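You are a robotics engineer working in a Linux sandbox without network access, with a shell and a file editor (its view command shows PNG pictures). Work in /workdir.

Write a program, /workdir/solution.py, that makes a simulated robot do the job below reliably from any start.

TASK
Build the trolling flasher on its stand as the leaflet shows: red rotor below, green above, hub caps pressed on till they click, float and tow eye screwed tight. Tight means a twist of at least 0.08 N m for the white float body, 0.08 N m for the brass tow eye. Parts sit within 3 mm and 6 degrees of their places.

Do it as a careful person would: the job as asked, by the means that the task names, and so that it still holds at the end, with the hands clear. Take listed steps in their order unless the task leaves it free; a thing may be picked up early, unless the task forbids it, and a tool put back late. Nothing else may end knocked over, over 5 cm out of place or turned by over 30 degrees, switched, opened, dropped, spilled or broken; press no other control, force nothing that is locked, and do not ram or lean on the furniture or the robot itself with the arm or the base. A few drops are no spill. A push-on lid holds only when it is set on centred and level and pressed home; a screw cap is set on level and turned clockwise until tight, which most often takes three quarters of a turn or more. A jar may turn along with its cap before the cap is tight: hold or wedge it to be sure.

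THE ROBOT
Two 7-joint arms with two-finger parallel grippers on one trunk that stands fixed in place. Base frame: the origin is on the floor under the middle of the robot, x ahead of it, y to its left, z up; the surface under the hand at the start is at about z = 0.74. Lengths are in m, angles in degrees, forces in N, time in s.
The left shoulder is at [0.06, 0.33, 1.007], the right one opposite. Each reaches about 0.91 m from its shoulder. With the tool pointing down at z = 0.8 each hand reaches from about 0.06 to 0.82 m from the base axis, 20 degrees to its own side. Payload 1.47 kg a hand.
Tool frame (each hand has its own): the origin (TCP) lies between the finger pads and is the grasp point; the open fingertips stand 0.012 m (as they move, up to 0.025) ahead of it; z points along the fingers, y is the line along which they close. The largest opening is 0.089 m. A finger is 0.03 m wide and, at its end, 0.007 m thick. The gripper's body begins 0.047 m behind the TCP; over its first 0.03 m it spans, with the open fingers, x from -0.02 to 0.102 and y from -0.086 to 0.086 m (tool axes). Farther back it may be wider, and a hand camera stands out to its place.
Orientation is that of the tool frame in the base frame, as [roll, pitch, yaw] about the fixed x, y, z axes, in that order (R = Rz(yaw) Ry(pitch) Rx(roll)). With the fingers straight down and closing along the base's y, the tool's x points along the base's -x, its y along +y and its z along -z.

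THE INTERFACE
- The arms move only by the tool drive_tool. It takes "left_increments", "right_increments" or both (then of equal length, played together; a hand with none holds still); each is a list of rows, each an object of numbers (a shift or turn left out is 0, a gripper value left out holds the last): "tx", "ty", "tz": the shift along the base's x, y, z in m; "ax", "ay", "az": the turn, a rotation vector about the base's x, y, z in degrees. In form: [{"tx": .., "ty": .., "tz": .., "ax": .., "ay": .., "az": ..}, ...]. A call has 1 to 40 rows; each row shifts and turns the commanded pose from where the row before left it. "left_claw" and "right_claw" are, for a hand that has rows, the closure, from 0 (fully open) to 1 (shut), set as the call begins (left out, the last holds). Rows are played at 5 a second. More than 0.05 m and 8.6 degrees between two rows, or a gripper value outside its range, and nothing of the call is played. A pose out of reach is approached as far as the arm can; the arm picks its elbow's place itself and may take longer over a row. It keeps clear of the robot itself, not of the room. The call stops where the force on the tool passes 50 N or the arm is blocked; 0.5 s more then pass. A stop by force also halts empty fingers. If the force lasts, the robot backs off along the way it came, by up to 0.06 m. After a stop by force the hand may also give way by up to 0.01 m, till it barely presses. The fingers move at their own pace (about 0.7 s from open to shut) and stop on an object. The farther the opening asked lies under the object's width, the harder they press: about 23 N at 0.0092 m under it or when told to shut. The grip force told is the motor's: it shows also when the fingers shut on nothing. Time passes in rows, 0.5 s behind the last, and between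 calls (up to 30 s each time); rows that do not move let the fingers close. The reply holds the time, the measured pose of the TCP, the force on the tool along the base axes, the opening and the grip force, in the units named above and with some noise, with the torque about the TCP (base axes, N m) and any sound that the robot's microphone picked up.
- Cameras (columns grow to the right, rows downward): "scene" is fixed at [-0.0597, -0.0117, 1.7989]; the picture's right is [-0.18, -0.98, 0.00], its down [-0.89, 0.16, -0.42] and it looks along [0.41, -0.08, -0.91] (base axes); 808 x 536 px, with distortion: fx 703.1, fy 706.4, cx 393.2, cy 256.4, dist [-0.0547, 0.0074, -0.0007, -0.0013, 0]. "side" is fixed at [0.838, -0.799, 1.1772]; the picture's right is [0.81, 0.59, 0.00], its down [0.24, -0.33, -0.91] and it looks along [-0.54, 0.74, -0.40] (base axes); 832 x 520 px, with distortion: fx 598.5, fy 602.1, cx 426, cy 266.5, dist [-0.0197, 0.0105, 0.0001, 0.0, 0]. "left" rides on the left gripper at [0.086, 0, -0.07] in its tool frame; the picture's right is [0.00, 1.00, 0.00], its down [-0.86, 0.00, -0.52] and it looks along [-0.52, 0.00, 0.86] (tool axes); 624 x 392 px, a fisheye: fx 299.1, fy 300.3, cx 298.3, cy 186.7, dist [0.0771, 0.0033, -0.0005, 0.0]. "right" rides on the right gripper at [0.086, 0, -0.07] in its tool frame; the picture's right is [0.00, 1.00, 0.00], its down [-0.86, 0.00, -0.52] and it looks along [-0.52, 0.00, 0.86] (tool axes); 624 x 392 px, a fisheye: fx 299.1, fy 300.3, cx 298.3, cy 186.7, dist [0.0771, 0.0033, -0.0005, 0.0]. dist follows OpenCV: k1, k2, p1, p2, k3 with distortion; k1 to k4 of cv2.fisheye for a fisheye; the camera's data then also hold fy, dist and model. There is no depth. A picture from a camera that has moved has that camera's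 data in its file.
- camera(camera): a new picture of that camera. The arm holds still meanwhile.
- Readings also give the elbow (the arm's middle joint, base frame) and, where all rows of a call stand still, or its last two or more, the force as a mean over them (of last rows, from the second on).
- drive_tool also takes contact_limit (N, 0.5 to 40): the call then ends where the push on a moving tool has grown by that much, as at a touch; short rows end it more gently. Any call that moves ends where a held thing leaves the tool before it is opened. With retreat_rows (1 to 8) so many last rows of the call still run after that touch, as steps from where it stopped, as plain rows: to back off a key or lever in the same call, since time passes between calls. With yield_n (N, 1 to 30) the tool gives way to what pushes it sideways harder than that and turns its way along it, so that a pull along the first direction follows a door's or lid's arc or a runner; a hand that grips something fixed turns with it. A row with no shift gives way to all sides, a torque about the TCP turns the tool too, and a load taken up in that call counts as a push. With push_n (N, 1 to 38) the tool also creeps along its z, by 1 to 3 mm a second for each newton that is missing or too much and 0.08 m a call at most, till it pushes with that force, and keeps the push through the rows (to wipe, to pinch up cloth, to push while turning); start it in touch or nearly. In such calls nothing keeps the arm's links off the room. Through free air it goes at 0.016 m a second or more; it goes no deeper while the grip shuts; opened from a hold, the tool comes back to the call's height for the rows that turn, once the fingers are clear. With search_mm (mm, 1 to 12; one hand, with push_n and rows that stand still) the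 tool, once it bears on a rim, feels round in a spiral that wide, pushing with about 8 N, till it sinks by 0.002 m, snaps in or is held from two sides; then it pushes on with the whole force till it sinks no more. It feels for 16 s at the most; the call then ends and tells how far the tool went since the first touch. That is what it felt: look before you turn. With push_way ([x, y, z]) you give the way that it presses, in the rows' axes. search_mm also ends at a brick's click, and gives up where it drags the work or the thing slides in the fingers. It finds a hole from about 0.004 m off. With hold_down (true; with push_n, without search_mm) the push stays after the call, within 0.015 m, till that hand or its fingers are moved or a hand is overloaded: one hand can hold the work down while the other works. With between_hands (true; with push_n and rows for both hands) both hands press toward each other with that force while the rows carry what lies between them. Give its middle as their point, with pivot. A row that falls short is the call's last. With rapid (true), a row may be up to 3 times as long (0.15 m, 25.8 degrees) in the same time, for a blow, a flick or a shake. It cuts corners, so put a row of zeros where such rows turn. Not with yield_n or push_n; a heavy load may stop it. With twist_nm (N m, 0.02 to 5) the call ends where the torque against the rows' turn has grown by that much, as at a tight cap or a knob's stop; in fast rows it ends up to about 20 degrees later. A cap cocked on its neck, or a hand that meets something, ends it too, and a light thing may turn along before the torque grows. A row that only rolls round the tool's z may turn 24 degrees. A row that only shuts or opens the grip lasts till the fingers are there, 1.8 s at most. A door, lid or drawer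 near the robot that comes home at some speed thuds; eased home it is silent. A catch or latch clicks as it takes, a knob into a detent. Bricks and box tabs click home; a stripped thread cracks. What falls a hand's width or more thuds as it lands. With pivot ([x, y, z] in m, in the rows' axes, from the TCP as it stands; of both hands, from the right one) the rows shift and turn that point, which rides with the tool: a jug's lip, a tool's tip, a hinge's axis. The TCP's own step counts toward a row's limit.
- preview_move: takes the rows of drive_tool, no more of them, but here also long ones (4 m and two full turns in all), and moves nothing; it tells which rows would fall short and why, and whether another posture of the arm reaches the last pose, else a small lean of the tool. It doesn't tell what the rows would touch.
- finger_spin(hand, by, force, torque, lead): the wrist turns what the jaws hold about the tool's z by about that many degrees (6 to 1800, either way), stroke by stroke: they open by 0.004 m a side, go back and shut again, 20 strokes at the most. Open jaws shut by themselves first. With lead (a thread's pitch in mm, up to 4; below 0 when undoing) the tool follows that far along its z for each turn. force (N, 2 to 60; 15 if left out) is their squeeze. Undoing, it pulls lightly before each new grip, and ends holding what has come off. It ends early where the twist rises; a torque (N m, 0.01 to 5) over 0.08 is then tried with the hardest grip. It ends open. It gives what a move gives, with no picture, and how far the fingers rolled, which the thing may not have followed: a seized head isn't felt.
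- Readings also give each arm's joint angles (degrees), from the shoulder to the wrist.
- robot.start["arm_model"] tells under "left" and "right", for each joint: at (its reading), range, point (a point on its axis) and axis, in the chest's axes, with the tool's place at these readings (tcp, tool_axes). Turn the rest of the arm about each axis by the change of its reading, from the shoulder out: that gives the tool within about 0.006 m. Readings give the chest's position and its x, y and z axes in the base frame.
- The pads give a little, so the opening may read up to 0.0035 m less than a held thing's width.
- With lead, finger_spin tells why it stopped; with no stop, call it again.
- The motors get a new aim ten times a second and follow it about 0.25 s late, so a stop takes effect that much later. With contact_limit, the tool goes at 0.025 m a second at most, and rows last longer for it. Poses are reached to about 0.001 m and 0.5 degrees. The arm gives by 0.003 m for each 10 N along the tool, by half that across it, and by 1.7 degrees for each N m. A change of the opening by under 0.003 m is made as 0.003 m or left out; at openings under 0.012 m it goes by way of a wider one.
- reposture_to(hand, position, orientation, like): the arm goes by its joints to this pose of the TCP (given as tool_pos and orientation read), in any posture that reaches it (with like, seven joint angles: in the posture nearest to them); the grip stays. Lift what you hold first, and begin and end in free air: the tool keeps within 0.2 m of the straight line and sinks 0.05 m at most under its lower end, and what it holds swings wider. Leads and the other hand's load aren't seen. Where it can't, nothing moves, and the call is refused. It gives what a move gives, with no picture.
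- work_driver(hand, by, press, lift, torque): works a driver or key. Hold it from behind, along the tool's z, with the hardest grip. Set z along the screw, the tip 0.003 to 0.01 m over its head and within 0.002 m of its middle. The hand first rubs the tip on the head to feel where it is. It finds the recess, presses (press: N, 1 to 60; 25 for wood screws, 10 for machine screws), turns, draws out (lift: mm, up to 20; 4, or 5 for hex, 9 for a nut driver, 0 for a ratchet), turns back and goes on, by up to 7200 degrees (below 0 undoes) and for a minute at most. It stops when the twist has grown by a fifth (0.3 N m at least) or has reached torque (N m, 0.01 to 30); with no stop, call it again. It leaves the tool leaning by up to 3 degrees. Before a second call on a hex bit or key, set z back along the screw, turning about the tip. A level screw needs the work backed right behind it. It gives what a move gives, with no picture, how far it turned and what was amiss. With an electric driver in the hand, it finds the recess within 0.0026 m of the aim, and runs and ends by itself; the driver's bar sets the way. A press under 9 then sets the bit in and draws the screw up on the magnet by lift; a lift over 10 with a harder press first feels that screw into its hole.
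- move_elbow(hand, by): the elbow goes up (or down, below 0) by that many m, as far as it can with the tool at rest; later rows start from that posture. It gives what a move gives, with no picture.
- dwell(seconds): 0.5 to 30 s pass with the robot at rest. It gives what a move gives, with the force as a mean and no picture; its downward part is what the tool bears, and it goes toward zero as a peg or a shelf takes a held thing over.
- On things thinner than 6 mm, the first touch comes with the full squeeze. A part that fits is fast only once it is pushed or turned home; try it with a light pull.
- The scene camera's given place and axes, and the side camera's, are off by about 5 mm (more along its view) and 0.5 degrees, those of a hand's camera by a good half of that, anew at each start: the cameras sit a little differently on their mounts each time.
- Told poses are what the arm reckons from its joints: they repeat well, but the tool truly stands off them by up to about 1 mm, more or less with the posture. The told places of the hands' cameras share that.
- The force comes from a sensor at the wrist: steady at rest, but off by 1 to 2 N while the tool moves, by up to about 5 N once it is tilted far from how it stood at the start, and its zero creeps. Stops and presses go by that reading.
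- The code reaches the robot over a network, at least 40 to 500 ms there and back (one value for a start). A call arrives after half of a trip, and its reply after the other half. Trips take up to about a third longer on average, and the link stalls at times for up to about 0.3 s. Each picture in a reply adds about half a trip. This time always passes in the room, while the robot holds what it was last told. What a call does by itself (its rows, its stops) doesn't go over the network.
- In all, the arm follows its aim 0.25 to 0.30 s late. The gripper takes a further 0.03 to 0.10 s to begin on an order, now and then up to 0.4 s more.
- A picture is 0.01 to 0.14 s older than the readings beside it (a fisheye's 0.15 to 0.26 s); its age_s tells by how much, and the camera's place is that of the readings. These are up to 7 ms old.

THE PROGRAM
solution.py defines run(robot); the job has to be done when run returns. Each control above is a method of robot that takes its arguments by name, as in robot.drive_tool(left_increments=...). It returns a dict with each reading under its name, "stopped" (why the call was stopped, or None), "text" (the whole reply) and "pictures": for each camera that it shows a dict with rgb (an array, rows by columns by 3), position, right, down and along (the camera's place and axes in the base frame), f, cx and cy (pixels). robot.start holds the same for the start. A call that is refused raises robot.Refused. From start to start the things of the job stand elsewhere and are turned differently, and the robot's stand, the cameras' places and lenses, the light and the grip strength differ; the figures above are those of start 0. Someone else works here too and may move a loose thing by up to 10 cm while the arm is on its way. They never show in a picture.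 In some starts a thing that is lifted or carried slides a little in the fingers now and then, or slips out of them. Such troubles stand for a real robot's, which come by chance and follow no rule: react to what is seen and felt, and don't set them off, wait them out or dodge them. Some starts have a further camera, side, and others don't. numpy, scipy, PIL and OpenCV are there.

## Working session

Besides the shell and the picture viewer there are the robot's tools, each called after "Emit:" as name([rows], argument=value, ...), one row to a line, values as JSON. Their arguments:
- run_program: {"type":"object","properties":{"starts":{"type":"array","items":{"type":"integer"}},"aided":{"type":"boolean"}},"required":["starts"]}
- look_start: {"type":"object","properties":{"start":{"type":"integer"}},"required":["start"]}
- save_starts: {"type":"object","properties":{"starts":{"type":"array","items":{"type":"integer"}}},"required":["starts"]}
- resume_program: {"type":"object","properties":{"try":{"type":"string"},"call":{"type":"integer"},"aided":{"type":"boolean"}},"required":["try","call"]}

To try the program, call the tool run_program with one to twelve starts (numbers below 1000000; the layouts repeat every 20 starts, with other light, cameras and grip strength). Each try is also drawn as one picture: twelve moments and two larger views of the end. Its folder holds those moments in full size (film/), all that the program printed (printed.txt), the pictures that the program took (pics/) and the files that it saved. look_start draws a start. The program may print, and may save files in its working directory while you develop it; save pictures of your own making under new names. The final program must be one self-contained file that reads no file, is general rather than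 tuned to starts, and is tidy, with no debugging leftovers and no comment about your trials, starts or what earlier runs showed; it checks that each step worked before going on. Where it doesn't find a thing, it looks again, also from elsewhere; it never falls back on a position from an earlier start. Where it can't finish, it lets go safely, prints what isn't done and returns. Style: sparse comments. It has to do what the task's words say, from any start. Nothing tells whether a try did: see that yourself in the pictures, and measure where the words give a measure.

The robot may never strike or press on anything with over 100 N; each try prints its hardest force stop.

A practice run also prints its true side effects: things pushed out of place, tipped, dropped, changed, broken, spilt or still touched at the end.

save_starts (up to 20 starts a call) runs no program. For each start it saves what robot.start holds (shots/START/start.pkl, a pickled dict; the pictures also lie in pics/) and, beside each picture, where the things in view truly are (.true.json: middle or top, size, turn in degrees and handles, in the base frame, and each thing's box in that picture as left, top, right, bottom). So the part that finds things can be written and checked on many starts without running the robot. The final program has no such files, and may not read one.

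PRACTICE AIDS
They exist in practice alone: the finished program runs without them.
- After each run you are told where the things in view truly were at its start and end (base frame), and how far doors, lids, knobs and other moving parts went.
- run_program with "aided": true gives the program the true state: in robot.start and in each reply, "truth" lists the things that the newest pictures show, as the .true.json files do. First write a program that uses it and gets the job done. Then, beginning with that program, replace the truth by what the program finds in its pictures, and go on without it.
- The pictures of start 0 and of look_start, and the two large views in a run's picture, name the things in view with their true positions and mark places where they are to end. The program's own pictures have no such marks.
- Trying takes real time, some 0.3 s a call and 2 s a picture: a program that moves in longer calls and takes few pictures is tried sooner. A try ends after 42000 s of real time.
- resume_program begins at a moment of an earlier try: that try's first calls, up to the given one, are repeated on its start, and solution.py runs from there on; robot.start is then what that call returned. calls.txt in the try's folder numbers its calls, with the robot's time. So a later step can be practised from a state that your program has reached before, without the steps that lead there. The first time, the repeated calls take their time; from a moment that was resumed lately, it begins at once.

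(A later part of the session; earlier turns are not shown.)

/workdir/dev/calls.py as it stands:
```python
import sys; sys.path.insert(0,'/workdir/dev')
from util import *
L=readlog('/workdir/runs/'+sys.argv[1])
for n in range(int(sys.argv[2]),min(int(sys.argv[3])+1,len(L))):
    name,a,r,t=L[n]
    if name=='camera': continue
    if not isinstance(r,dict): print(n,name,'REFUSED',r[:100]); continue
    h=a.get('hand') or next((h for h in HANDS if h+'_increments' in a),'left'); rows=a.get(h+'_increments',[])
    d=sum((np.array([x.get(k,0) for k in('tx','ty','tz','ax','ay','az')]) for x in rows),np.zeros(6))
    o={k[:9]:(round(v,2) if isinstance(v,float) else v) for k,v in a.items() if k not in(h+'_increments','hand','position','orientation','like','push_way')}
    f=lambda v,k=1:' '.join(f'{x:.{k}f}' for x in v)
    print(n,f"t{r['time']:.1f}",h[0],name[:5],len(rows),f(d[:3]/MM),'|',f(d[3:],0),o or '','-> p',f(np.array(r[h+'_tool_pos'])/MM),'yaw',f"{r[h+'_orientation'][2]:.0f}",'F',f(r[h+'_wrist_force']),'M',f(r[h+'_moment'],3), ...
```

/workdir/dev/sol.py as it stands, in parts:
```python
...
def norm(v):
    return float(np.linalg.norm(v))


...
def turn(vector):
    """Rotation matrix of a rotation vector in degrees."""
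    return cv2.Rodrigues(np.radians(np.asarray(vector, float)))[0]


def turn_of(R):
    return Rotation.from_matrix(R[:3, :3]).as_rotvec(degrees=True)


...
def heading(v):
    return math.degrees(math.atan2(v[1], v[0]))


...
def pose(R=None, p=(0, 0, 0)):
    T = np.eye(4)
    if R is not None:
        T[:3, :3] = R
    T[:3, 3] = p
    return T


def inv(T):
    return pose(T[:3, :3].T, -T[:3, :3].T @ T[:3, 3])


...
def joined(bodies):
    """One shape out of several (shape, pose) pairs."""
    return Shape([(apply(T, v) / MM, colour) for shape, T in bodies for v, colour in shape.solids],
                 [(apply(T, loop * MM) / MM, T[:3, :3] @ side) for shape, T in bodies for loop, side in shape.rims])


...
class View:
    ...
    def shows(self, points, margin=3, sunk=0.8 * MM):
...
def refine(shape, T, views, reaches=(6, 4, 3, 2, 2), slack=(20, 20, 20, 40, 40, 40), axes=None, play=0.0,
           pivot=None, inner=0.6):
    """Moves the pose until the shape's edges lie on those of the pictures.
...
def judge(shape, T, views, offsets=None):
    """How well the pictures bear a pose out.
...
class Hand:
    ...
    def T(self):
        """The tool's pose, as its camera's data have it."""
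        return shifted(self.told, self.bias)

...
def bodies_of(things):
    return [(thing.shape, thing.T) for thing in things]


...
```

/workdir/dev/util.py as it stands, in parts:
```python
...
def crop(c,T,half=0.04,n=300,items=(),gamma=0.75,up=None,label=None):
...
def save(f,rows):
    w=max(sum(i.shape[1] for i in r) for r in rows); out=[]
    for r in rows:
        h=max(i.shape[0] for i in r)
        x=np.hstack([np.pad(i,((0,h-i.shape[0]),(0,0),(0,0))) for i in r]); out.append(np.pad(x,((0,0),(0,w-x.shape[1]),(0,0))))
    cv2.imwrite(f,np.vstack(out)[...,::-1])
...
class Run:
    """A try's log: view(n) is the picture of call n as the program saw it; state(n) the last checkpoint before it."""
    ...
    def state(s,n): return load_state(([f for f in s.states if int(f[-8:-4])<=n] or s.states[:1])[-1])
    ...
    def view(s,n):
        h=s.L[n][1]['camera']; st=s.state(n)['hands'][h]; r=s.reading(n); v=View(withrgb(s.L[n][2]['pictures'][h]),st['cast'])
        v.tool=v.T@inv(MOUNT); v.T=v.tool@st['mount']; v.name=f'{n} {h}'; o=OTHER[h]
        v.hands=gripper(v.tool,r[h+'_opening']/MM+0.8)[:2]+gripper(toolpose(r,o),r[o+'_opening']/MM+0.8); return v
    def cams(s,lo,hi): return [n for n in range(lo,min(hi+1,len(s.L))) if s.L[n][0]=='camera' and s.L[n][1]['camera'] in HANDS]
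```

View /workdir/tmp/m.jpg

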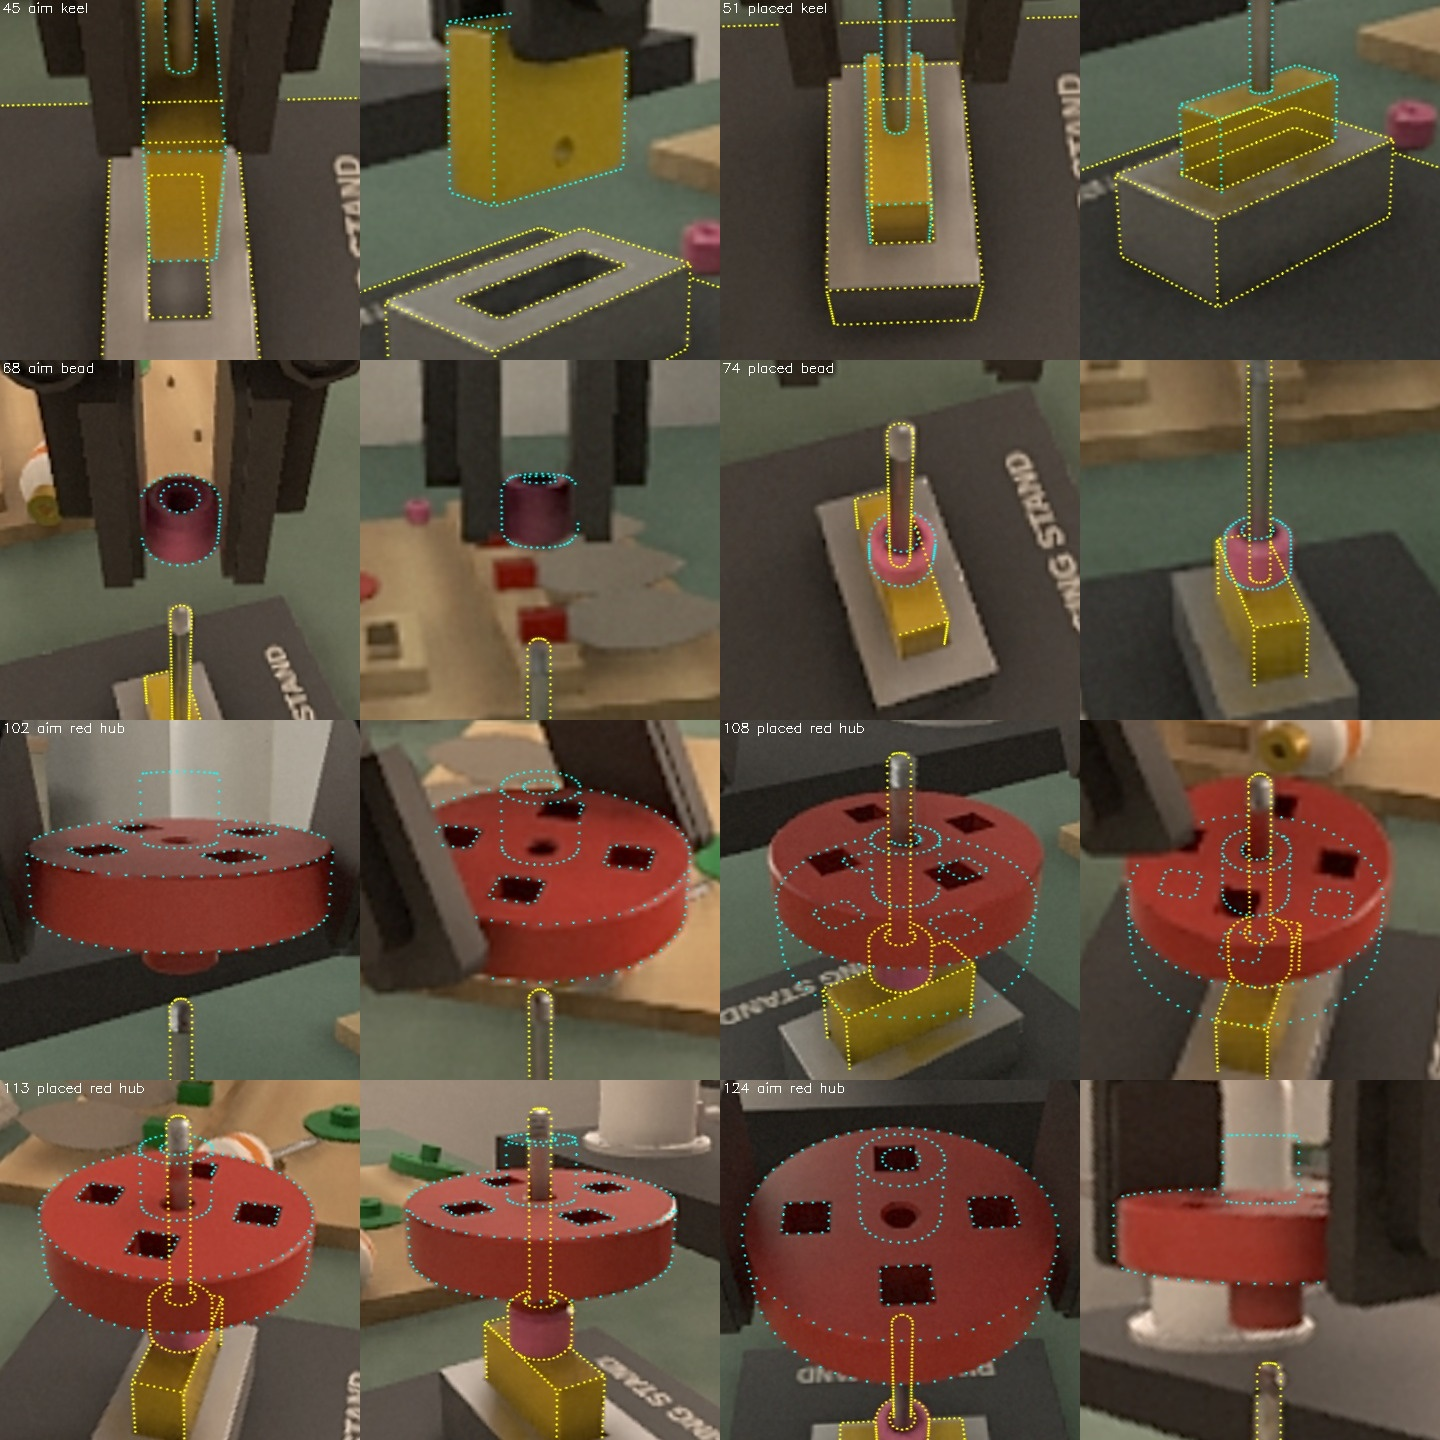

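```bash
cd /workdir; python - <<'E'
import cv2,glob,numpy as np
f=sorted(glob.glob('/workdir/runs/016_start111/show_*'))[8:11]
im=np.hstack([cv2.imread(x) for x in f]); cv2.imwrite('/workdir/tmp/m.jpg',im)
E
cat dev/util.py; cat src/c_parts.py | head -75; grep -h "examined .* \(hub\|cap\)" runs/01[3-6]*/notes.txt | sed 's/.*examined//' | awk '{n=NF; a=$(n-3); b=$(n-2); if ((a>90)!=(b>90)) print}'
```

```text
import sys,glob,json,pickle,time; sys.path.insert(0,'/workdir/dev')
from sol import *
np.set_printoptions(precision=3,suppress=True,linewidth=170)
def loadpic(f):
    d=json.load(open(f[:-3]+'json')); d['rgb']=cv2.imread(f)[...,::-1].copy(); return d
def load(f):
    c=View(loadpic(f)); c.name=f.split('/')[-1][:-4]; c.T0=c.T.copy(); return c
def crop(c,T,half=0.04,n=300,items=(),gamma=0.75,up=None,label=None):
    T=np.asarray(T,float); a=unit(T-c.eye); up=Z if abs(a[2])<0.97 else -c.T[:3,1]; r=unit(np.cross(a,up)); d=np.cross(a,r)
    g=np.linspace(-half,half,n); A,B=np.meshgrid(g,g)
    uv=c.project(T+A.reshape(-1,1)*r+B.reshape(-1,1)*d).reshape(n,n,2).astype(np.float32)
    im=cv2.remap(c.rgb,uv[...,0],uv[...,1],cv2.INTER_CUBIC); im=(255*(im/255.)**gamma).astype(np.uint8)
    for shape,S in items:
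        o=Outline(c,shape,S); P=apply(S,o.points)-c.eye; P=P*(norm(T-c.eye)/(P@a))[:,None]+c.eye-T
        for p,ou in zip(P,o.outer):
            x,y=(p@r+half)/(2*half)*(n-1),(p@d+half)/(2*half)*(n-1)
            cv2.circle(im,(int(x*16),int(y*16)),12,(0,255,255) if ou else (255,0,255),-1,cv2.LINE_AA,4)
    cv2.putText(im,label or getattr(c,'name',''),(2,12),0,0.4,(255,255,0))
    return im
def ortho(c,O,u,v,xr,yr,ppm=8,gamma=0.75):
    """picture on the plane O + x u + y v (mm ranges), with a 5 mm grid of dots"""
    xs=np.arange(xr[0],xr[1],1/ppm); ys=np.arange(yr[1],yr[0],-1/ppm); A,B=np.meshgrid(xs,ys)
    uv=c.project(O+MM*(A[...,None]*u+B[...,None]*v)).astype(np.float32)
    im=cv2.remap(c.rgb,uv[...,0],uv[...,1],cv2.INTER_CUBIC); im=(255*(im/255.)**gamma).astype(np.uint8)
    for x in range(int(np.ceil(xr[0]/5))*5,xr[1],5):
        for y in range(int(np.ceil(yr[0]/5))*5,yr[1],5):
            cv2.circle(im,(int((x-xr[0])*ppm),int((yr[1]-y)*ppm)),2 if x==0 or y==0 else 1,(0,255,255) if x%10==0 and y%10==0 else (0,0,255),-1)
    return im
def save(f,rows):
    w=max(sum(i.shape[1] for i in r) for r in rows); out=[]
    for r in rows:
        h=max(i.shape[0] for i in r)
        x=np.hstack([np.pad(i,((0,h-i.shape[0]),(0,0),(0,0))) for i in r]); out.append(np.pad(x,((0,0),(0,w-x.shape[1]),(0,0))))
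    cv2.imwrite(f,np.vstack(out)[...,::-1])
def readlog(run):
    out=[]
    with open(run+'/log.pkl','rb') as f:
        while True:
            try: out.append(pickle.load(f))
            except EOFError: break
    F=sorted(glob.glob(run+'/pics/*.png'),key=lambda f:int(f.split('/')[-1].split('_')[0])); P={}
    for f in F:
        n,c=f.split('/')[-1][:-4].split('_',1); P.setdefault(c,[]).append(f)
    for name,args,reply,t in out:
        if isinstance(reply,dict):
            for c,d in reply.get('pictures',{}).items():
                if P.get(c): d['file']=P[c].pop(0)
    return out
def withrgb(d):
    d=dict(d); d['rgb']=cv2.imread(d['file'])[...,::-1].copy(); return d
def toolpose(r,h): return pose(Rotation.from_euler('xyz',r[h+'_orientation'],degrees=True).as_matrix(),r[h+'_tool_pos'])
def surveyrun(s): return glob.glob(f'/workdir/runs/00[56]_start{s}')[0]
def surveydata(s):
    L=readlog(surveyrun(s)); out={h:[] for h in HANDS}; truth={}
    for name,args,r,t in L:
        if 'left_tool_pos' in r: last=r
        for h in HANDS:
            if h in r.get('pictures',{}): out[h].append((withrgb(r['pictures'][h]),toolpose(last,h),last[h+'_opening']))
        for th in r.get('truth',[]): truth[th['name'],tuple(th['centre'])]=th
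    return out,list(truth.values())
def surveyviews(s):
    D,truth=surveydata(s); M=pickle.load(open('/workdir/tmp/mounts.pkl','rb')); V=[]
    for h in HANDS:
        cast=colour_cast([d[0]['rgb'] for d in D[h][1:]])
        for p,T,o in D[h][1:]:
            v=View(p,cast); tool=v.T@inv(MOUNT); v.T=tool@M[s,h]; v.hands=gripper(tool,89.5)[:2]; v.hand=h; v.name=p['file'].split('/')[-1][:-4]; V.append(v)
    return V,truth

PAL=np.array([(255,0,0),(0,255,0),(255,100,255),(255,255,0),(255,150,0),(190,190,190),(50,50,50),(110,80,40),(0,70,70),(0,0,0)],np.float32)
def labels(v):
    s=np.dstack([v.share(c) for c in range(10)]); return (s@PAL).clip(0,255).astype(np.uint8)
def surveyworld(s):
    V,truth=surveyviews(s); room,things=load_state(f'/workdir/tmp/world{s}.pkl')
    for v in V: v.blockers=room.fixtures
    return V,truth,room,things
class Run:
    """A try's log: view(n) is the picture of call n as the program saw it; state(n) the last checkpoint before it."""
    def __init__(s,name):
        s.dir='/workdir/runs/'+name; s.L=readlog(s.dir); s.states=sorted(glob.glob(s.dir+'/state_*.pkl'))
    def state(s,n): return load_state(([f for f in s.states if int(f[-8:-4])<=n] or s.states[:1])[-1])
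    def reading(s,n): return next(x[2] for x in s.L[n::-1] if isinstance(x[2],dict) and 'left_tool_pos' in x[2])
    def view(s,n):
        h=s.L[n][1]['camera']; st=s.state(n)['hands'][h]; r=s.reading(n); v=View(withrgb(s.L[n][2]['pictures'][h]),st['cast'])
        v.tool=v.T@inv(MOUNT); v.T=v.tool@st['mount']; v.name=f'{n} {h}'; o=OTHER[h]
        v.hands=gripper(v.tool,r[h+'_opening']/MM+0.8)[:2]+gripper(toolpose(r,o),r[o+'_opening']/MM+0.8); return v
    def cams(s,lo,hi): return [n for n in range(lo,min(hi+1,len(s.L))) if s.L[n][0]=='camera' and s.L[n][1]['camera'] in HANDS]
RED, GREEN, PINK, GOLD, ORANGE, PALE, GREY, WOOD, MAT, HOLE = range(10)
HOLE_RADIUS = 17 * MM


def bore(radius, height):
    return [(lathe((radius, height), sides=16), Z), (lathe((radius, 0), sides=16), -Z)]


def vane_shape(colour):
    x = np.array([11, 16, 23, 31, 40, 49, 58, 67, 75, 82.0])
    w = np.array([6.8, 9.65, 12.5, 14.4, 15.3, 14.9, 13.15, 10.1, 5.6, 0.3])
    leaf = np.vstack([np.c_[x, side * w, np.full(len(x), z)] for side in (-1, 1) for z in (-0.5, 0.5)])
    leaf = leaf @ turn(X * (30 if colour == RED else -30)).T + [0, 0, 5.5]
    peg = np.vstack([box((-4, 4), (-4, 4), (-9, 0)), oblong((-3, 3), (-3, 3), -10)])
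    return Shape([(box((-7.5, 11), (-6, 6), (0, 11)), colour), (peg, colour), (leaf, PALE)])


def hub_shape(colour):
    holes = [(oblong((12.9, 21.1), (-4.1, 4.1), z) @ turn(Z * 90 * k).T, side)
             for k in range(4) for z, side in ((11.7, Z), (0, -Z))]
    return Shape([(lathe((28.2, 0), (28.2, 11.7), sides=64), colour), (lathe((7.3, 11.7), (7.3, 24)), colour)],
                 holes + bore(3.2, 24), spacing=2)


def cap_shape(colour):
    return Shape([(lathe((23.5, 0), (23.5, 1.5), sides=64), colour), (lathe((8.7, 1.5), (8.7, 10.3)), colour)],
                 bore(2.6, 10.3), spacing=2)


def eye_shape():
    outline = ((6.4, 7.6), (13, 14.9), (11.7, 26.1), (7.2, 29.7))
    plate = np.array([(side * w, y, z) for w, z in outline for side in (-1, 1) for y in (-2, 2)])
    holes = [(lathe((3.6, 2), sides=16) @ turn(X * side * -90).T + [0, 0, 21.5], side * Y) for side in (-1, 1)]
    return Shape([(lathe((7, 0), (7, 8)), GOLD), (plate, GOLD)], holes + [(lathe((2.4, 0), sides=12), -Z)])


def pins(*places):
    return [(box((x - 2, x + 2), (y - 2, y + 2), (12, 17)), WOOD) for x, y in places]


def finger_tip(opening):
    """How far (mm) the fingertips stand ahead of the tool's origin."""
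    return math.sqrt(55 ** 2 - (opening / 2 - 8.98) ** 2) - 30.04


@functools.lru_cache(64)
def finger_shape(opening):
    tip, solids = finger_tip(opening), []
    for side in (-1, 1):
        a, b, c, d = side * (opening / 2 + np.array([0, 2.4, 7.2, 14]))
        for half, y, end in ((14.7, (a, b), tip - 1.2), (15, (b, c), tip)):
            solids.append((np.vstack([box((-half, half), y, (tip - 40, end - 1.5)), box((-13.3, 13.3), y, (end,))]), GREY))
        solids.append((box((-7, 7), (c, d), (tip - 40, tip - 11)), GREY))
    return Shape(solids)


@functools.lru_cache(64)
def link_shape(opening):
    """The links behind the fingers, and the gripper's housing."""
    tip, half = finger_tip(opening), opening / 2
    swung = math.atan2(half - 8.98, tip + 30.04) - math.atan2(35.5, 42)
    elbow = np.array([35, -91]) + np.array([[52, 20], [40, -2]]) @ turn(Z * -math.degrees(swung))[:2, :2].T
    link = [(half + 3, tip - 40), (half + 16, tip - 38), (half + 34, tip - 58), (14, -76), (35, -98), *elbow]
    solids = [np.array([(x, side * y, z) for y, z in link for x in (-15, 15)]) for side in (-1, 1)]
    return Shape([(vertices, GREY) for vertices in solids + [box((-22, 32), (-53, 53), (-110, -47))]], spacing=6)


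def gripper(T, opening):
    opening = max(0, round(opening * 2) / 2)
    return [(finger_shape(opening), T), (link_shape(opening), T), (WRIST, T)]


WRIST = Shape([(vertices, GREY) for vertices in (
    lathe((45, -290), (45, -100), sides=12), box((-57, -22), (-18, 18), (-122, -85)), box((69, 104), (-16, 16), (-93, -57)),
    np.vstack([box((30, 45), (-7, 7), (-132, -118)), box((78, 92), (-7, 7), (-90, -76))]))], spacing=8)
 red hub free 2701.69 moved [ 0.3 -0.96 -0.76] tilt 19.5 160.31 0.97 0.56
```

View /workdir/tmp/m.jpg

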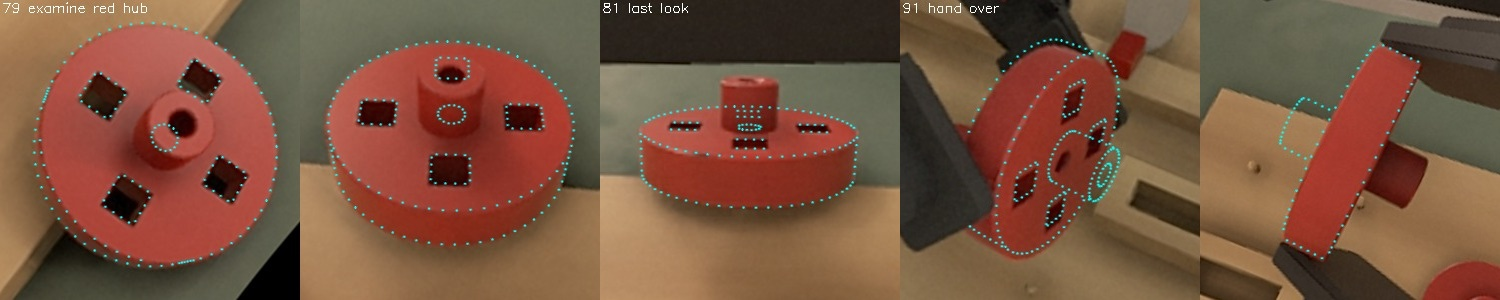

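```bash
cd /workdir; cat > tmp/v1.py <<'E'
import sys; sys.path[:0]=['/workdir/dev']
from util import *
R=Run(sys.argv[1]); lo,hi=int(sys.argv[2]),int(sys.argv[3]); col=sys.argv[4]
last=R.state(10**4)
for n in R.cams(lo,hi):
    st=R.state(n); parts=st['parts']; v=R.view(n); van=[p for p in parts if p.kind.name==col+' vane']
    if not van: continue
    hub=next(p for p in parts if p.kind.name==col+' hub')
    if norm(v.eye-hub.T[:3,3])>0.3 or not v.shows(hub.T[None,:3,3],30)[0]: continue
    F=hub.T; sh=joined([(p.shape,inv(F)@p.T) for p in parts if p.kind.name.startswith(col)])
    v.blockers=bodies_of(p for p in parts if not p.kind.name.startswith(col))
    best=max(((judge(sh,T,[v]),T) for T in (refine(sh,F@pose(turn(Z*s)),[v],(10,5,3,2),(3,3,2,1,1,8),pivot=np.zeros(3))[0] for s in range(-42,43,7))),key=lambda x:x[0][0])
    D=best[1]@inv(F); out=[]
    for p in van:
        v.blockers=[(q.shape,D@q.T) for q in parts if q is not p]
        f=max(((judge(p.shape,T,[v]),T) for T in (refine(p.shape,D@p.T@pose(turn(Z*s)),[v],(4,3,2),(.3,.3,.3,1,1,8),pivot=np.zeros(3))[0] for s in (-6,0,6))),key=lambda x:x[0][0])
        out.append(f"{heading((D@p.T)[:3,0]):5.0f}:{turn_of(f[1]@inv(D@p.T))[2]:5.1f}({f[0][2]:.2f})" if f[0][0]>150 else '        -        ')
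    print(n,v.name[-5:],'step',len(parts),f'spin {heading(D[:3,0]):4.0f}',*out)
E
python tmp/v1.py 016_start103 130 700 red | head -50
```

```text
134  left step 4 spin   -1   104:  0.2(0.58)
151  left step 4 spin    0   105: -0.1(0.59)
152 right step 4 spin   -0         -        
157  left step 4 spin    0   106: -0.0(0.68)
158 right step 5 spin   -0         -            15: -0.9(0.73)
173  left step 5 spin    2   107:  0.2(0.61)         -        
174 right step 5 spin    0   106: -0.0(0.56)    16: -0.2(0.69)
179  left step 5 spin    2   107:  0.9(0.67)    17: -0.0(0.57)
180 right step 6 spin    1   107:  0.1(0.55)    17:  0.3(0.71)  -163: -0.8(0.73)
199  left step 6 spin    1         -            16: -0.3(0.64)  -164:  0.7(0.64)
200 right step 6 spin    0   106:  0.7(0.65)    16:  0.6(0.86)  -164: -0.1(0.72)
205  left step 6 spin    2   107:  0.1(0.64)    17:  0.1(0.76)  -163:  0.8(0.71)
206 right step 7 spin    0   107:  0.8(0.58)    17:  0.2(0.85)  -163: -0.1(0.70)   -73: -0.0(0.61)
222  left step 7 spin    0   107:  1.0(0.74)         -          -163: -0.3(0.79)   -73:  0.3(0.70)
229  left step 7 spin    0   107:  0.7(0.58)    17:  0.2(0.53)  -163: -0.3(0.66)   -73: -0.1(0.59)
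247 right step 8 spin    0   107:  0.1(0.72)    17:  0.6(0.68)  -163: -0.7(0.64)   -73: -0.2(0.64)
248  left step 8 spin    1   108:  0.5(0.62)    18:  0.1(0.69)         -           -72:  2.5(0.70)
289 right step 8 spin   -1   106: -0.3(0.67)    16: -0.0(0.80)  -164: -1.1(0.58)   -74: -0.0(0.83)
290  left step 9 spin   -1   106:  0.6(0.65)    16:  0.0(0.67)         -           -74:  1.0(0.70)
294  left step 9 spin   -1   106: -1.0(0.65)    16:  0.5(0.73)  -164: -2.1(0.79)   -74:  0.0(0.51)
323 right step 9 spin   -1   106:  0.3(0.76)    16:  0.2(0.66)  -164: -0.8(0.80)   -74: -0.1(0.81)
324  left step 9 spin   -1   106: -0.5(0.64)    16: -0.0(0.76)  -164: -2.5(0.73)   -74: -0.4(0.74)
333 right step 9 spin   -1   106:  0.1(0.76)    16:  0.3(0.66)  -164: -1.1(0.72)   -74:  0.1(0.67)
334  left step 10 spin   -1   107: -0.6(0.64)    17: -0.1(0.76)  -163: -2.5(0.71)   -73: -0.5(0.75)
351 right step 10 spin   -1   106:  0.0(0.74)    16: -0.1(0.77)         -           -74: -0.3(0.83)
352  left step 10 spin   -1   106:  0.1(0.82)    16:  1.3(0.64)  -164: -0.1(0.62)   -74: -0.1(0.84)
358  left step 11 spin   -1   106: -0.0(0.82)    16:  1.0(0.63)  -164: -0.4(0.58)   -74:  0.1(0.83)
373 right step 11 spin   -1   106:  0.0(0.56)    16: -1.0(0.10)         -           -74: -0.0(0.77)
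374  left step 11 spin   -2   105:  0.1(0.78)    15:  0.7(0.55)  -165: -0.4(0.64)   -75:  0.1(0.81)
379 right step 11 spin   -1   106:  0.1(0.55)    16:  0.2(0.25)         -           -74: -0.1(0.83)
380  left step 12 spin   -2   105:  0.3(0.75)    15:  0.3(0.56)  -165: -0.5(0.62)   -75: -0.1(0.73)
388 right step 12 spin   -1   106:  0.1(0.82)    16: -1.0(0.65)         -           -74: -0.1(0.58)
396 right step 12 spin   -2   106:  0.7(0.77)         -          -164: -0.6(0.44)   -74: -0.1(0.67)
397  left step 12 spin   -1   106:  0.0(0.63)    16:  0.5(0.58)  -164: -1.0(0.63)   -74: -0.2(0.80)
402 right step 12 spin   -2   105:  0.3(0.72)         -          -165: -0.6(0.24)   -75:  0.0(0.79)
403  left step 13 spin   -1   106: -0.1(0.61)    16:  0.6(0.57)  -164: -0.7(0.64)   -74: -0.2(0.78)
428 right step 13 spin   -1   106:  0.0(0.79)    16:  1.4(0.70)  -164:  1.1(0.77)   -74: -0.4(0.74)
439  left step 13 spin   -1         -            16: -0.0(0.78)  -164: -0.6(0.58)   -74:  0.1(0.12)
440 right step 13 spin   -1   106:  0.2(0.61)    16:  0.2(0.86)  -164: -0.6(0.73)   -74:  0.6(0.77)
445  left step 13 spin   -1         -            16: -0.0(0.81)  -164: -0.4(0.49)   -74:  0.0(0.15)
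446 right step 14 spin   -1   106:  0.2(0.59)    16:  0.3(0.71)  -164: -0.5(0.77)   -74:  0.5(0.74)
467  left step 14 spin   -1   106: -0.2(0.78)    16:  0.1(0.71)  -164: -1.4(0.53)         -        
481 right step 14 spin   -1         -            16: -0.1(0.84)  -164: -0.2(0.39)         -        
484 right step 14 spin   -1   106: -0.6(0.65)    16: -0.6(0.80)  -164:  0.0(0.65)   -74: -0.1(0.74)
530  left step 14 spin   -1         -            16: -0.1(0.82)  -164: -0.3(0.72)         -        
531 right step 14 spin   -2   105:  0.7(0.60)         -          -165: -0.3(0.71)   -75:  0.4(0.79)
536  left step 14 spin   -1         -            16: -0.2(0.79)  -164: -0.3(0.72)         -        
537 right step 15 spin   -2   106:  0.9(0.64)         -          -164: -0.5(0.71)   -74:  0.4(0.78)
555 right step 15 spin   -1   106: -0.3(0.76)    16:  0.1(0.59)  -164: -1.0(0.51)         -        
556  left step 15 spin   -1   107:  0.2(0.61)    17: -0.2(0.71)  -163: -2.8(0.39)   -73:  0.2(0.76)
```

```bash
cd /workdir; python tmp/v1.py 016_start103 556 700 red; awk '/step 15 green cap/{p=1} p' runs/016_start103/notes.txt | grep -v -E "stopped|stroke" | sed 's/ c[0-9]*\]/]/' | cut -c1-130 | head -60
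```

```text
556  left step 15 spin   -1   107:  0.2(0.61)    17: -0.2(0.71)  -163: -2.8(0.39)   -73:  0.2(0.76)
563 right step 15 spin    0   107: -0.3(0.73)    17:  0.3(0.65)  -163: -0.8(0.50)         -        
564  left step 16 spin    1   108:  0.3(0.53)    18: -0.1(0.73)         -           -72:  0.3(0.72)
581  left step 16 spin   -0   107: -0.1(0.67)         -          -163: -0.1(0.88)   -73: -0.2(0.84)
582 right step 16 spin   -0   107: -0.2(0.67)    17:  0.8(0.79)  -163: -1.0(0.62)   -73:  0.0(0.64)
587  left step 16 spin   -0   107: -0.3(0.69)         -          -163: -0.2(0.78)   -73: -0.3(0.84)
588 right step 17 spin   -0   107:  0.0(0.66)    17:  0.8(0.77)  -163: -0.8(0.64)   -73: -0.0(0.65)
[537 t830] ======== step 15 green cap []
[542 t837] examined green cap flat 1753.65 moved [ 0.34 -0.64 0.51] tilt 0.09 0.17 0.97 0.46
[542 t837] plan 1.95 right width 17.4 q 1.89 lean 0.17 set model
[544 t840] last look [-0.15 0.41 1.01] 0.04 0.98 0.82
[546 t844] at grasp [ 0.14 -0.09 -0.33] [ 0. 0.3 -0.6] gape 4.5
[547 t845] shut 16.8 of 17.4 [ 0.1 0.3 -0.5] 20.7
[548 t846] ======== step 15 green cap ['right']
[556 t855] spun? ((4384.57), (0.94), (0.58)) ((1611.33), (0.74), (0.23)) [ 0.03 -0.09 12.34]
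[556 t855] sight [ 1.02 -0.04 0.34] [-0.37 0.1 0.25] apart [-0.9 0.35 -0.01] 0.95 0.59
[556 t855] slid? ((456.56), (0.82), (0.53)) ((253.44), (0.68), (0.36)) (0.00, 6.03)
[556 t855] grip right [-0.02 0.2 0.52] [ 1.85 -0.47 0. ] judge 0.82 0.54 opening 16.8
[557 t859] before descent [-0.44 0.41 34.58] entry 30.5 lean 1.8 -0.8
[558 t863] down [ 0.91 -0.76 1.79] [-0.7 -0.6 4.1]
[559 t868] heard snap
[559 t868] pressed 22 [341.1 45.83 945.83] snap
[561 t870] glide off [3.64 3.17 0.58] [-0.2 0.1 -1.2]
[564 t871] on tower green cap [ 0.44 -0.38 0.26] [1.62 0.24 1.1 ] 0.9 0.6
[564 t871] ======== step 16 bead []
[568 t879] examined bead flat 198.09 moved [-0.09 0.18 0.01] tilt 0.01 0.02 0.78 0.52
[568 t879] plan 2.12 left width 14.8 q 2.05 lean 0.02 set model
[570 t885] last look [-0.32 0.18 -0. ] 0.0 0.86 0.57
[572 t890] at grasp [-0.13 0.01 0.91] [ 0. -0.2 0.3] gape 3.5
[573 t890] shut 14.8 of 14.8 [-0.2 -0.1 0.4] 20.7
[574 t891] ======== step 16 bead ['left']
[582 t903] spun? ((5088.85), (0.94), (0.61)) ((2597.62), (0.80), (0.31)) [ -0.03 -0.17 -10.94]
[582 t903] sight [-1.38 0.38 0.8 ] [ 0.23 -0.01 0.11] apart [ 2.53 -0.58 0.26] 0.95 0.61
[582 t903] grip left [ 0.85 -0.06 -1.38] [ 1.08 -1.79 0. ] judge 1.0 0.74 opening 14.8
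[583 t908] before descent [-0.33 -0.41 23.65] entry 20.1 lean 2.2 0.2
[584 t911] down [-0.57 0.71 0.53] [-0.2 0.3 4.4]
[588 t914] on tower bead [0.53 0. 0.23] [-0.06 0.32 14.75] 0.98 0.66
[588 t914] ======== step 17 eye []
[592 t919] examined eye flat 642.07 moved [ 0.15 -0.4 0.35] tilt 102.74 102.6 0.97 0.4
[592 t919] no plan
[592 t919] plan 2.78 right width 26.0 q 2.54 lean 2.4 move model
[595 t928] last look [-0.46 -0.2 0.06] 0.09 0.96 0.53
[597 t932] at grasp [-0.24 0.42 -0.7 ] [-0.4 0.6 -0.9] gape 3.5
[598 t933] shut 25.6 of 26.0 [-0.8 0.6 -0.8] 20.4
[601 t940] put down [ 0.33 -0.22 0.76] up [-0. -0.97 -0.26] drop 1.0 [0.77 0.33 0.23]
[603 t942] SETBACK Setback the eye had to be moved into the open
[603 t942] ======== step 17 eye []
[608 t947] examined eye flat 693.21 moved [ 0.29 0.18 -1.3 ] tilt 105.2 102.77 0.96 0.6
[608 t947] plan 4.84 right width 14.0 q 2.37 lean 12.77 pass model
[610 t952] last look [0.04 0.27 0.61] 0.02 0.95 0.71
[612 t957] at grasp [-0.13 0.04 -0.82] [-0.2 0.7 -0.5] gape 4.5
[613 t958] shut 13.6 of 14.0 [-0.2 0.8 1.4] 20.9
[614 t959] ======== step 17 eye ['right']
[614 t959] hand over 0.4 width 4.0 q 0.4 at [ 0.32 -0.2 0.86]
[620 t969] slid? ((320.93), (0.87), (0.45)) ((321.11), (0.87), (0.45)) (0.00, 2.50)
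[620 t969] grip right [-0.41 -0.3 3.41] [ 0.09 2.54 -0.86] judge 0.88 0.46 opening 13.2
[622 t974] at grasp [0.07 0.44 0.25] [-0.3 0.3 0.4] gape 4.5
[623 t975] shut 4.0 of 4.0 [-0.8 3.8 0.1] 19.0
[625 t978] ======== step 17 eye ['left']
[630 t986] sight [ 0.88 -0.13 1.25] [-0.16 0.25 2.97] apart [ 1.91 0.16 -1.42] 0.97 0.64
[630 t986] slid? ((183.08), (0.72), (0.68)) ((178.15), (0.72), (0.66)) (0.00, 1.43)
[630 t986] grip left [ 0.27 0.21 -3.18] [-0.28 1.23 -0.02] judge 0.73 0.68 opening 4.0
[631 t990] before descent [ 0.31 -0.06 10.46] entry 6.5 lean 1.2 -0.1
[632 t992] down [-0.56 -0.67 4.46] [-0.4 0.2 0.5]
[635 t998] pulled 90.0 -3.9
[680 t1110] on tower eye [-0.34 0.52 1.43] [-0.09 -0.38 -7.43] 0.78 0.63
```

View /workdir/runs/016_start103/film.png

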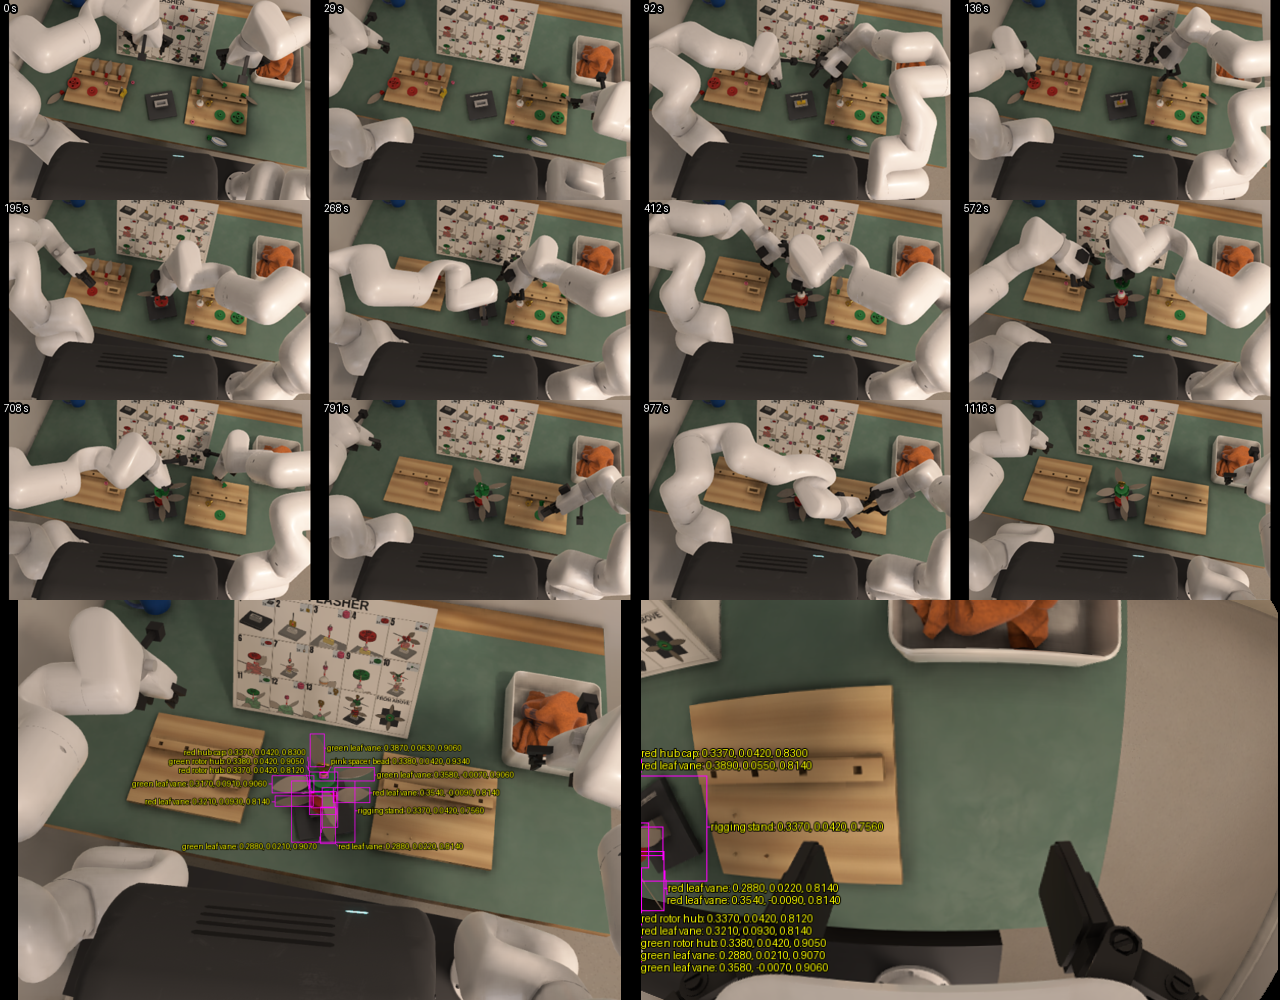

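```bash
cd /workdir; sed -i 's/ or not v.shows(hub.T\[None,:3,3\],30)\[0\]//; s/>0.3:/>0.36:/' tmp/v1.py; python tmp/v1.py 016_start103 588 700 red; ls runs/016_start103 | grep -v -E "^(show|state)"; python dev/calls.py 016_start103 590 640 | cut -c1-200
```

```text
588 right step 17 spin   -0   107:  0.0(0.66)    17:  0.8(0.77)  -163: -0.8(0.64)   -73: -0.0(0.65)
590 right step 17 spin  -42         -                 -                 -                 -        
592 right step 17 spin   -0         -                 -                 -                 -        
595 right step 17 spin   -0         -                 -                 -           -73: -0.0(0.85)
606 right step 17 spin  -42         -                 -                 -                 -        
608 right step 17 spin  -42         -                 -                 -                 -        
610 right step 17 spin  -42         -                 -                 -                 -        
619  left step 17 spin   -1         -                 -          -164: -0.1(0.62)         -        
620 right step 17 spin    1         -            18:  0.0(0.69)         -           -72: -0.4(0.78)
629  left step 17 spin    1         -            18: -0.7(0.54)  -162:  4.8(0.53)   -72:  0.3(0.77)
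679  left step 17 spin    1         -            18: -0.2(0.57)  -162:  3.9(0.46)   -72:  0.3(0.59)
calls.txt
film
film.png
log.pkl
notes.txt
pics
printed.txt
solution.py
591 t918.9 r repos 0 0.0 0.0 0.0 | 0 0 0  -> p 396.0 -165.8 799.7 yaw -15 F -0.6 0.3 -0.7 M -0.050 -0.100 0.010 o 88.8 
593 t926.5 r repos 0 0.0 0.0 0.0 | 0 0 0  -> p 380.5 -155.8 901.4 yaw 132 F -0.6 0.2 -1.0 M -0.020 -0.080 0.010 o 88.8 
594 t927.8 r drive 3 0.0 0.0 -70.0 | -0 -0 0  -> p 380.5 -156.1 831.9 yaw 132 F -0.3 0.5 -0.5 M -0.080 -0.060 0.010 o 88.8 
596 t929.1 r drive 2 -0.3 -0.0 0.4 | 0 0 -0 {'right_cla': 0.63} -> p 380.4 -155.9 832.8 yaw 132 F -0.4 0.4 -0.8 M -0.050 -0.060 0.010 o 32.4 
597 t932.0 r drive 11 -1.4 1.6 -50.0 | -0 -0 0 {'contact_l': 5} -> p 379.4 -154.4 782.6 yaw 132 F -0.4 0.6 -0.9 M -0.080 -0.060 0.010 o 32.4 
598 t933.1 r drive 1 0.0 0.0 0.0 | 0 0 0 {'right_cla': 1.0} -> p 379.4 -154.6 782.6 yaw 132 F -0.8 0.6 -0.8 M -0.080 -0.110 0.010 o 25.6 
599 t933.9 r drive 1 0.0 0.0 22.0 | -0 -0 -0  -> p 379.5 -155.7 805.2 yaw 132 F -0.6 0.4 -1.0 M -0.050 -0.100 0.010 o 25.6 
600 t936.9 r repos 0 0.0 0.0 0.0 | 0 0 0  -> p 350.0 -207.6 812.3 yaw 30 F -0.5 0.5 -1.0 M -0.070 -0.090 0.020 o 25.6 
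601 t940.2 r drive 11 0.0 0.0 -31.0 | 0 0 -0 {'contact_l': 3} -> p 351.1 -207.2 782.7 yaw 30 F -0.6 0.3 -0.7 M -0.040 -0.100 0.010 o 25.6 STOP
602 t941.2 r drive 1 0.0 0.0 0.0 | 0 0 0 {'right_cla': 0.66} -> p 351.1 -207.2 782.7 yaw 30 F -0.6 0.5 -0.7 M -0.070 -0.090 0.020 o 30.4 
603 t942.3 r drive 2 -0.0 -0.0 50.0 | 0 0 -0  -> p 350.5 -207.7 832.6 yaw 30 F -0.4 0.3 -0.6 M -0.050 -0.060 0.010 o 30.4 
604 t943.6 r drive 1 0.0 0.0 0.0 | 0 0 0 {'right_cla': 0.0} -> p 350.6 -207.5 832.6 yaw 30 F -0.4 0.5 -0.7 M -0.060 -0.060 0.020 o 88.8 
605 t944.8 r drive 2 2.0 -0.7 -30.6 | 1 -1 -0  -> p 352.7 -208.4 802.0 yaw 30 F -0.4 0.3 -0.5 M -0.040 -0.080 0.020 o 88.8 
607 t947.3 r repos 0 0.0 0.0 0.0 | 0 0 0  -> p 351.0 -222.2 802.3 yaw -45 F -0.6 0.4 -0.6 M -0.050 -0.100 0.020 o 88.8 
609 t952.3 r repos 0 0.0 0.0 0.0 | 0 0 0  -> p 336.8 -215.3 832.2 yaw 30 F 0.1 0.6 -0.5 M -0.080 0.020 0.030 o 88.8 
611 t954.4 r drive 2 0.1 0.0 0.2 | 0 0 0 {'right_cla': 0.74} -> p 337.0 -215.6 832.7 yaw 30 F -0.1 0.5 -0.7 M -0.070 0.000 0.030 o 22.8 
612 t957.0 r drive 10 -9.6 -5.4 -48.5 | -0 -0 -0 {'contact_l': 5} -> p 327.2 -220.9 784.6 yaw 30 F -0.2 0.7 -0.5 M -0.100 -0.020 0.030 o 22.8 
613 t958.3 r drive 1 0.0 0.0 0.0 | 0 0 0 {'right_cla': 1.0} -> p 327.0 -219.7 785.3 yaw 30 F -0.2 0.8 1.4 M -0.030 -0.080 0.030 o 13.6 
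614 t959.1 r drive 1 0.0 0.0 22.0 | -0 -0 -0  -> p 326.3 -220.0 807.2 yaw 30 F -0.5 0.8 -0.7 M -0.100 -0.050 0.040 o 13.2 
615 t961.0 l drive 1 0.0 0.0 0.0 | 0 0 0 {'left_claw': 0.0} -> p 350.6 42.5 989.2 yaw -174 F 0.1 0.2 -0.3 M -0.050 0.010 0.010 o 88.8 
616 t964.8 r repos 0 0.0 0.0 0.0 | 0 0 0  -> p 334.2 -221.7 868.1 yaw 120 F -0.6 0.3 -1.1 M 0.020 -0.040 -0.060 o 13.2 
617 t967.0 l repos 0 0.0 0.0 0.0 | 0 0 0  -> p 289.5 -145.0 998.2 yaw -150 F 0.0 -0.1 -0.1 M 0.060 0.050 0.030 o 88.8 
618 t968.9 l drive 3 0.0 0.0 -70.0 | 0 -0 -0  -> p 290.5 -144.9 928.6 yaw -150 F -0.2 0.2 -0.1 M 0.020 0.030 0.030 o 88.8 
621 t971.2 l drive 2 -2.9 -1.6 -0.1 | 2 1 1 {'left_claw': 0.85} -> p 287.1 -146.0 928.4 yaw -150 F 0.0 0.0 -0.1 M 0.040 0.040 0.040 o 12.8 
622 t974.0 l drive 11 17.6 -29.0 -37.0 | 0 0 0 {'contact_l': 5} -> p 304.7 -175.0 890.5 yaw -150 F -0.3 0.3 0.4 M 0.050 0.050 0.040 o 12.8 
623 t975.1 l drive 1 0.0 0.0 0.0 | 0 0 0 {'left_claw': 1.0} -> p 304.5 -173.4 889.2 yaw -150 F -0.8 3.8 0.1 M 0.090 0.070 0.040 o 4.0 
624 t976.6 r drive 1 0.0 0.0 0.0 | 0 0 0 {'right_cla': 0.79} -> p 335.3 -222.1 868.8 yaw 120 F -0.7 0.4 -0.6 M -0.010 -0.070 -0.060 o 18.4 
625 t977.8 r drive 2 17.7 -30.6 35.4 | -0 -0 -0  -> p 351.5 -252.0 903.3 yaw 120 F -0.5 0.8 -0.7 M -0.050 -0.050 -0.030 o 18.4 
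626 t981.9 l repos 0 0.0 0.0 0.0 | 0 0 0  -> p 336.2 42.1 1016.9 yaw -84 F -0.4 0.1 -0.3 M -0.030 -0.050 0.000 o 4.0 
627 t983.4 r drive 1 0.0 0.0 0.0 | 0 0 0 {'right_cla': 0.0} -> p 351.5 -251.7 903.2 yaw 120 F -0.5 0.5 -0.5 M -0.030 -0.040 -0.040 o 88.8 
628 t986.1 r repos 0 0.0 0.0 0.0 | 0 0 0  -> p 206.5 -33.1 1032.7 yaw -150 F -0.4 0.5 -0.6 M -0.070 -0.110 -0.010 o 88.8 
631 t989.5 l drive 7 1.8 -0.3 -19.7 | 1 0 3  -> p 338.3 41.8 997.0 yaw -81 F -0.1 -0.1 -0.1 M 0.000 -0.020 0.010 o 4.0 
632 t991.8 l drive 8 -0.1 -0.0 -12.5 | 0 0 0 {'contact_l': 6} -> p 339.0 41.1 991.0 yaw -81 F -0.4 0.2 0.5 M -0.040 -0.050 0.010 o 4.0 STOP
633 t993.0 l drive 3 0.0 0.0 0.0 | 0 0 0  -> p 338.8 41.1 991.0 yaw -81 F -0.4 0.1 0.1 M -0.030 -0.070 0.010 o 4.0 
634 t996.1 l drive 12 -0.6 -0.7 -1.5 | -0 -0 -90 {'twist_nm': 0.1} -> p 337.8 41.3 990.7 yaw -171 F -0.3 0.1 2.4 M -0.050 0.030 0.020 o 4.0 
635 t998.1 l drive 7 0.0 0.0 5.5 | 0 0 0  -> p 337.5 40.7 993.5 yaw -171 F 0.0 0.1 -4.0 M -0.020 0.000 0.000 o 4.0 
636 t999.0 l drive 1 0.0 0.0 -5.5 | 0 0 0  -> p 337.8 40.5 990.8 yaw -171 F -0.3 0.3 1.9 M -0.040 0.040 0.010 o 4.0 
637 t1000.2 l drive 1 0.0 0.0 0.0 | 0 0 0 {'left_claw': 0.57} -> p 337.6 40.8 989.4 yaw -171 F -0.2 0.0 0.1 M -0.020 -0.030 0.010 o 38.0 
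638 t1003.3 l drive 12 0.9 1.5 -4.4 | 1 0 180 {'rapid': True} -> p 338.7 41.8 984.4 yaw 9 F -0.4 -0.1 0.1 M 0.000 -0.060 0.010 o 38.0 
639 t1004.5 l drive 1 0.0 0.0 0.0 | 0 0 0 {'left_claw': 1.0} -> p 338.5 42.0 985.3 yaw 9 F -0.4 -0.1 -0.2 M -0.050 -0.060 -0.020 o 4.0 
640 t1012.2 l drive 25 -0.9 -1.4 -1.5 | -1 -1 -180 {'twist_nm': 0.07} -> p 338.7 41.4 984.8 yaw -171 F -0.9 1.1 4.3 M 0.000 0.060 0.020 o 4.0 
```

```bash
cd /workdir; cat > tmp/v2.py <<'E'
import sys; sys.path[:0]=['/workdir/dev']
from util import *
R=Run(sys.argv[1]); ims=[]
for n in map(int,sys.argv[2:]):
    st=R.state(n); parts=st['parts']; v=R.view(n); hub=next(p for p in parts if p.kind.name=='red hub')
    v.blockers=bodies_of(p for p in parts if not p.kind.name.startswith('red'))
    ims.append(crop(v,hub.T[:3,3]+Z*0.015,0.11,560,[(p.shape,p.T) for p in parts if p.kind.name.startswith('red')]))
save('tmp/m.jpg',[ims[k:k+3] for k in range(0,len(ims),3)])
E
python tmp/v2.py 016_start103 587 629 679 588 630 680; tail -3 runs/016_start103/calls.txt | cut -c1-200
```

```text
674 1110.0 s camera
675 1113.1 s reposture_to
676 1116.3 s reposture_to
```

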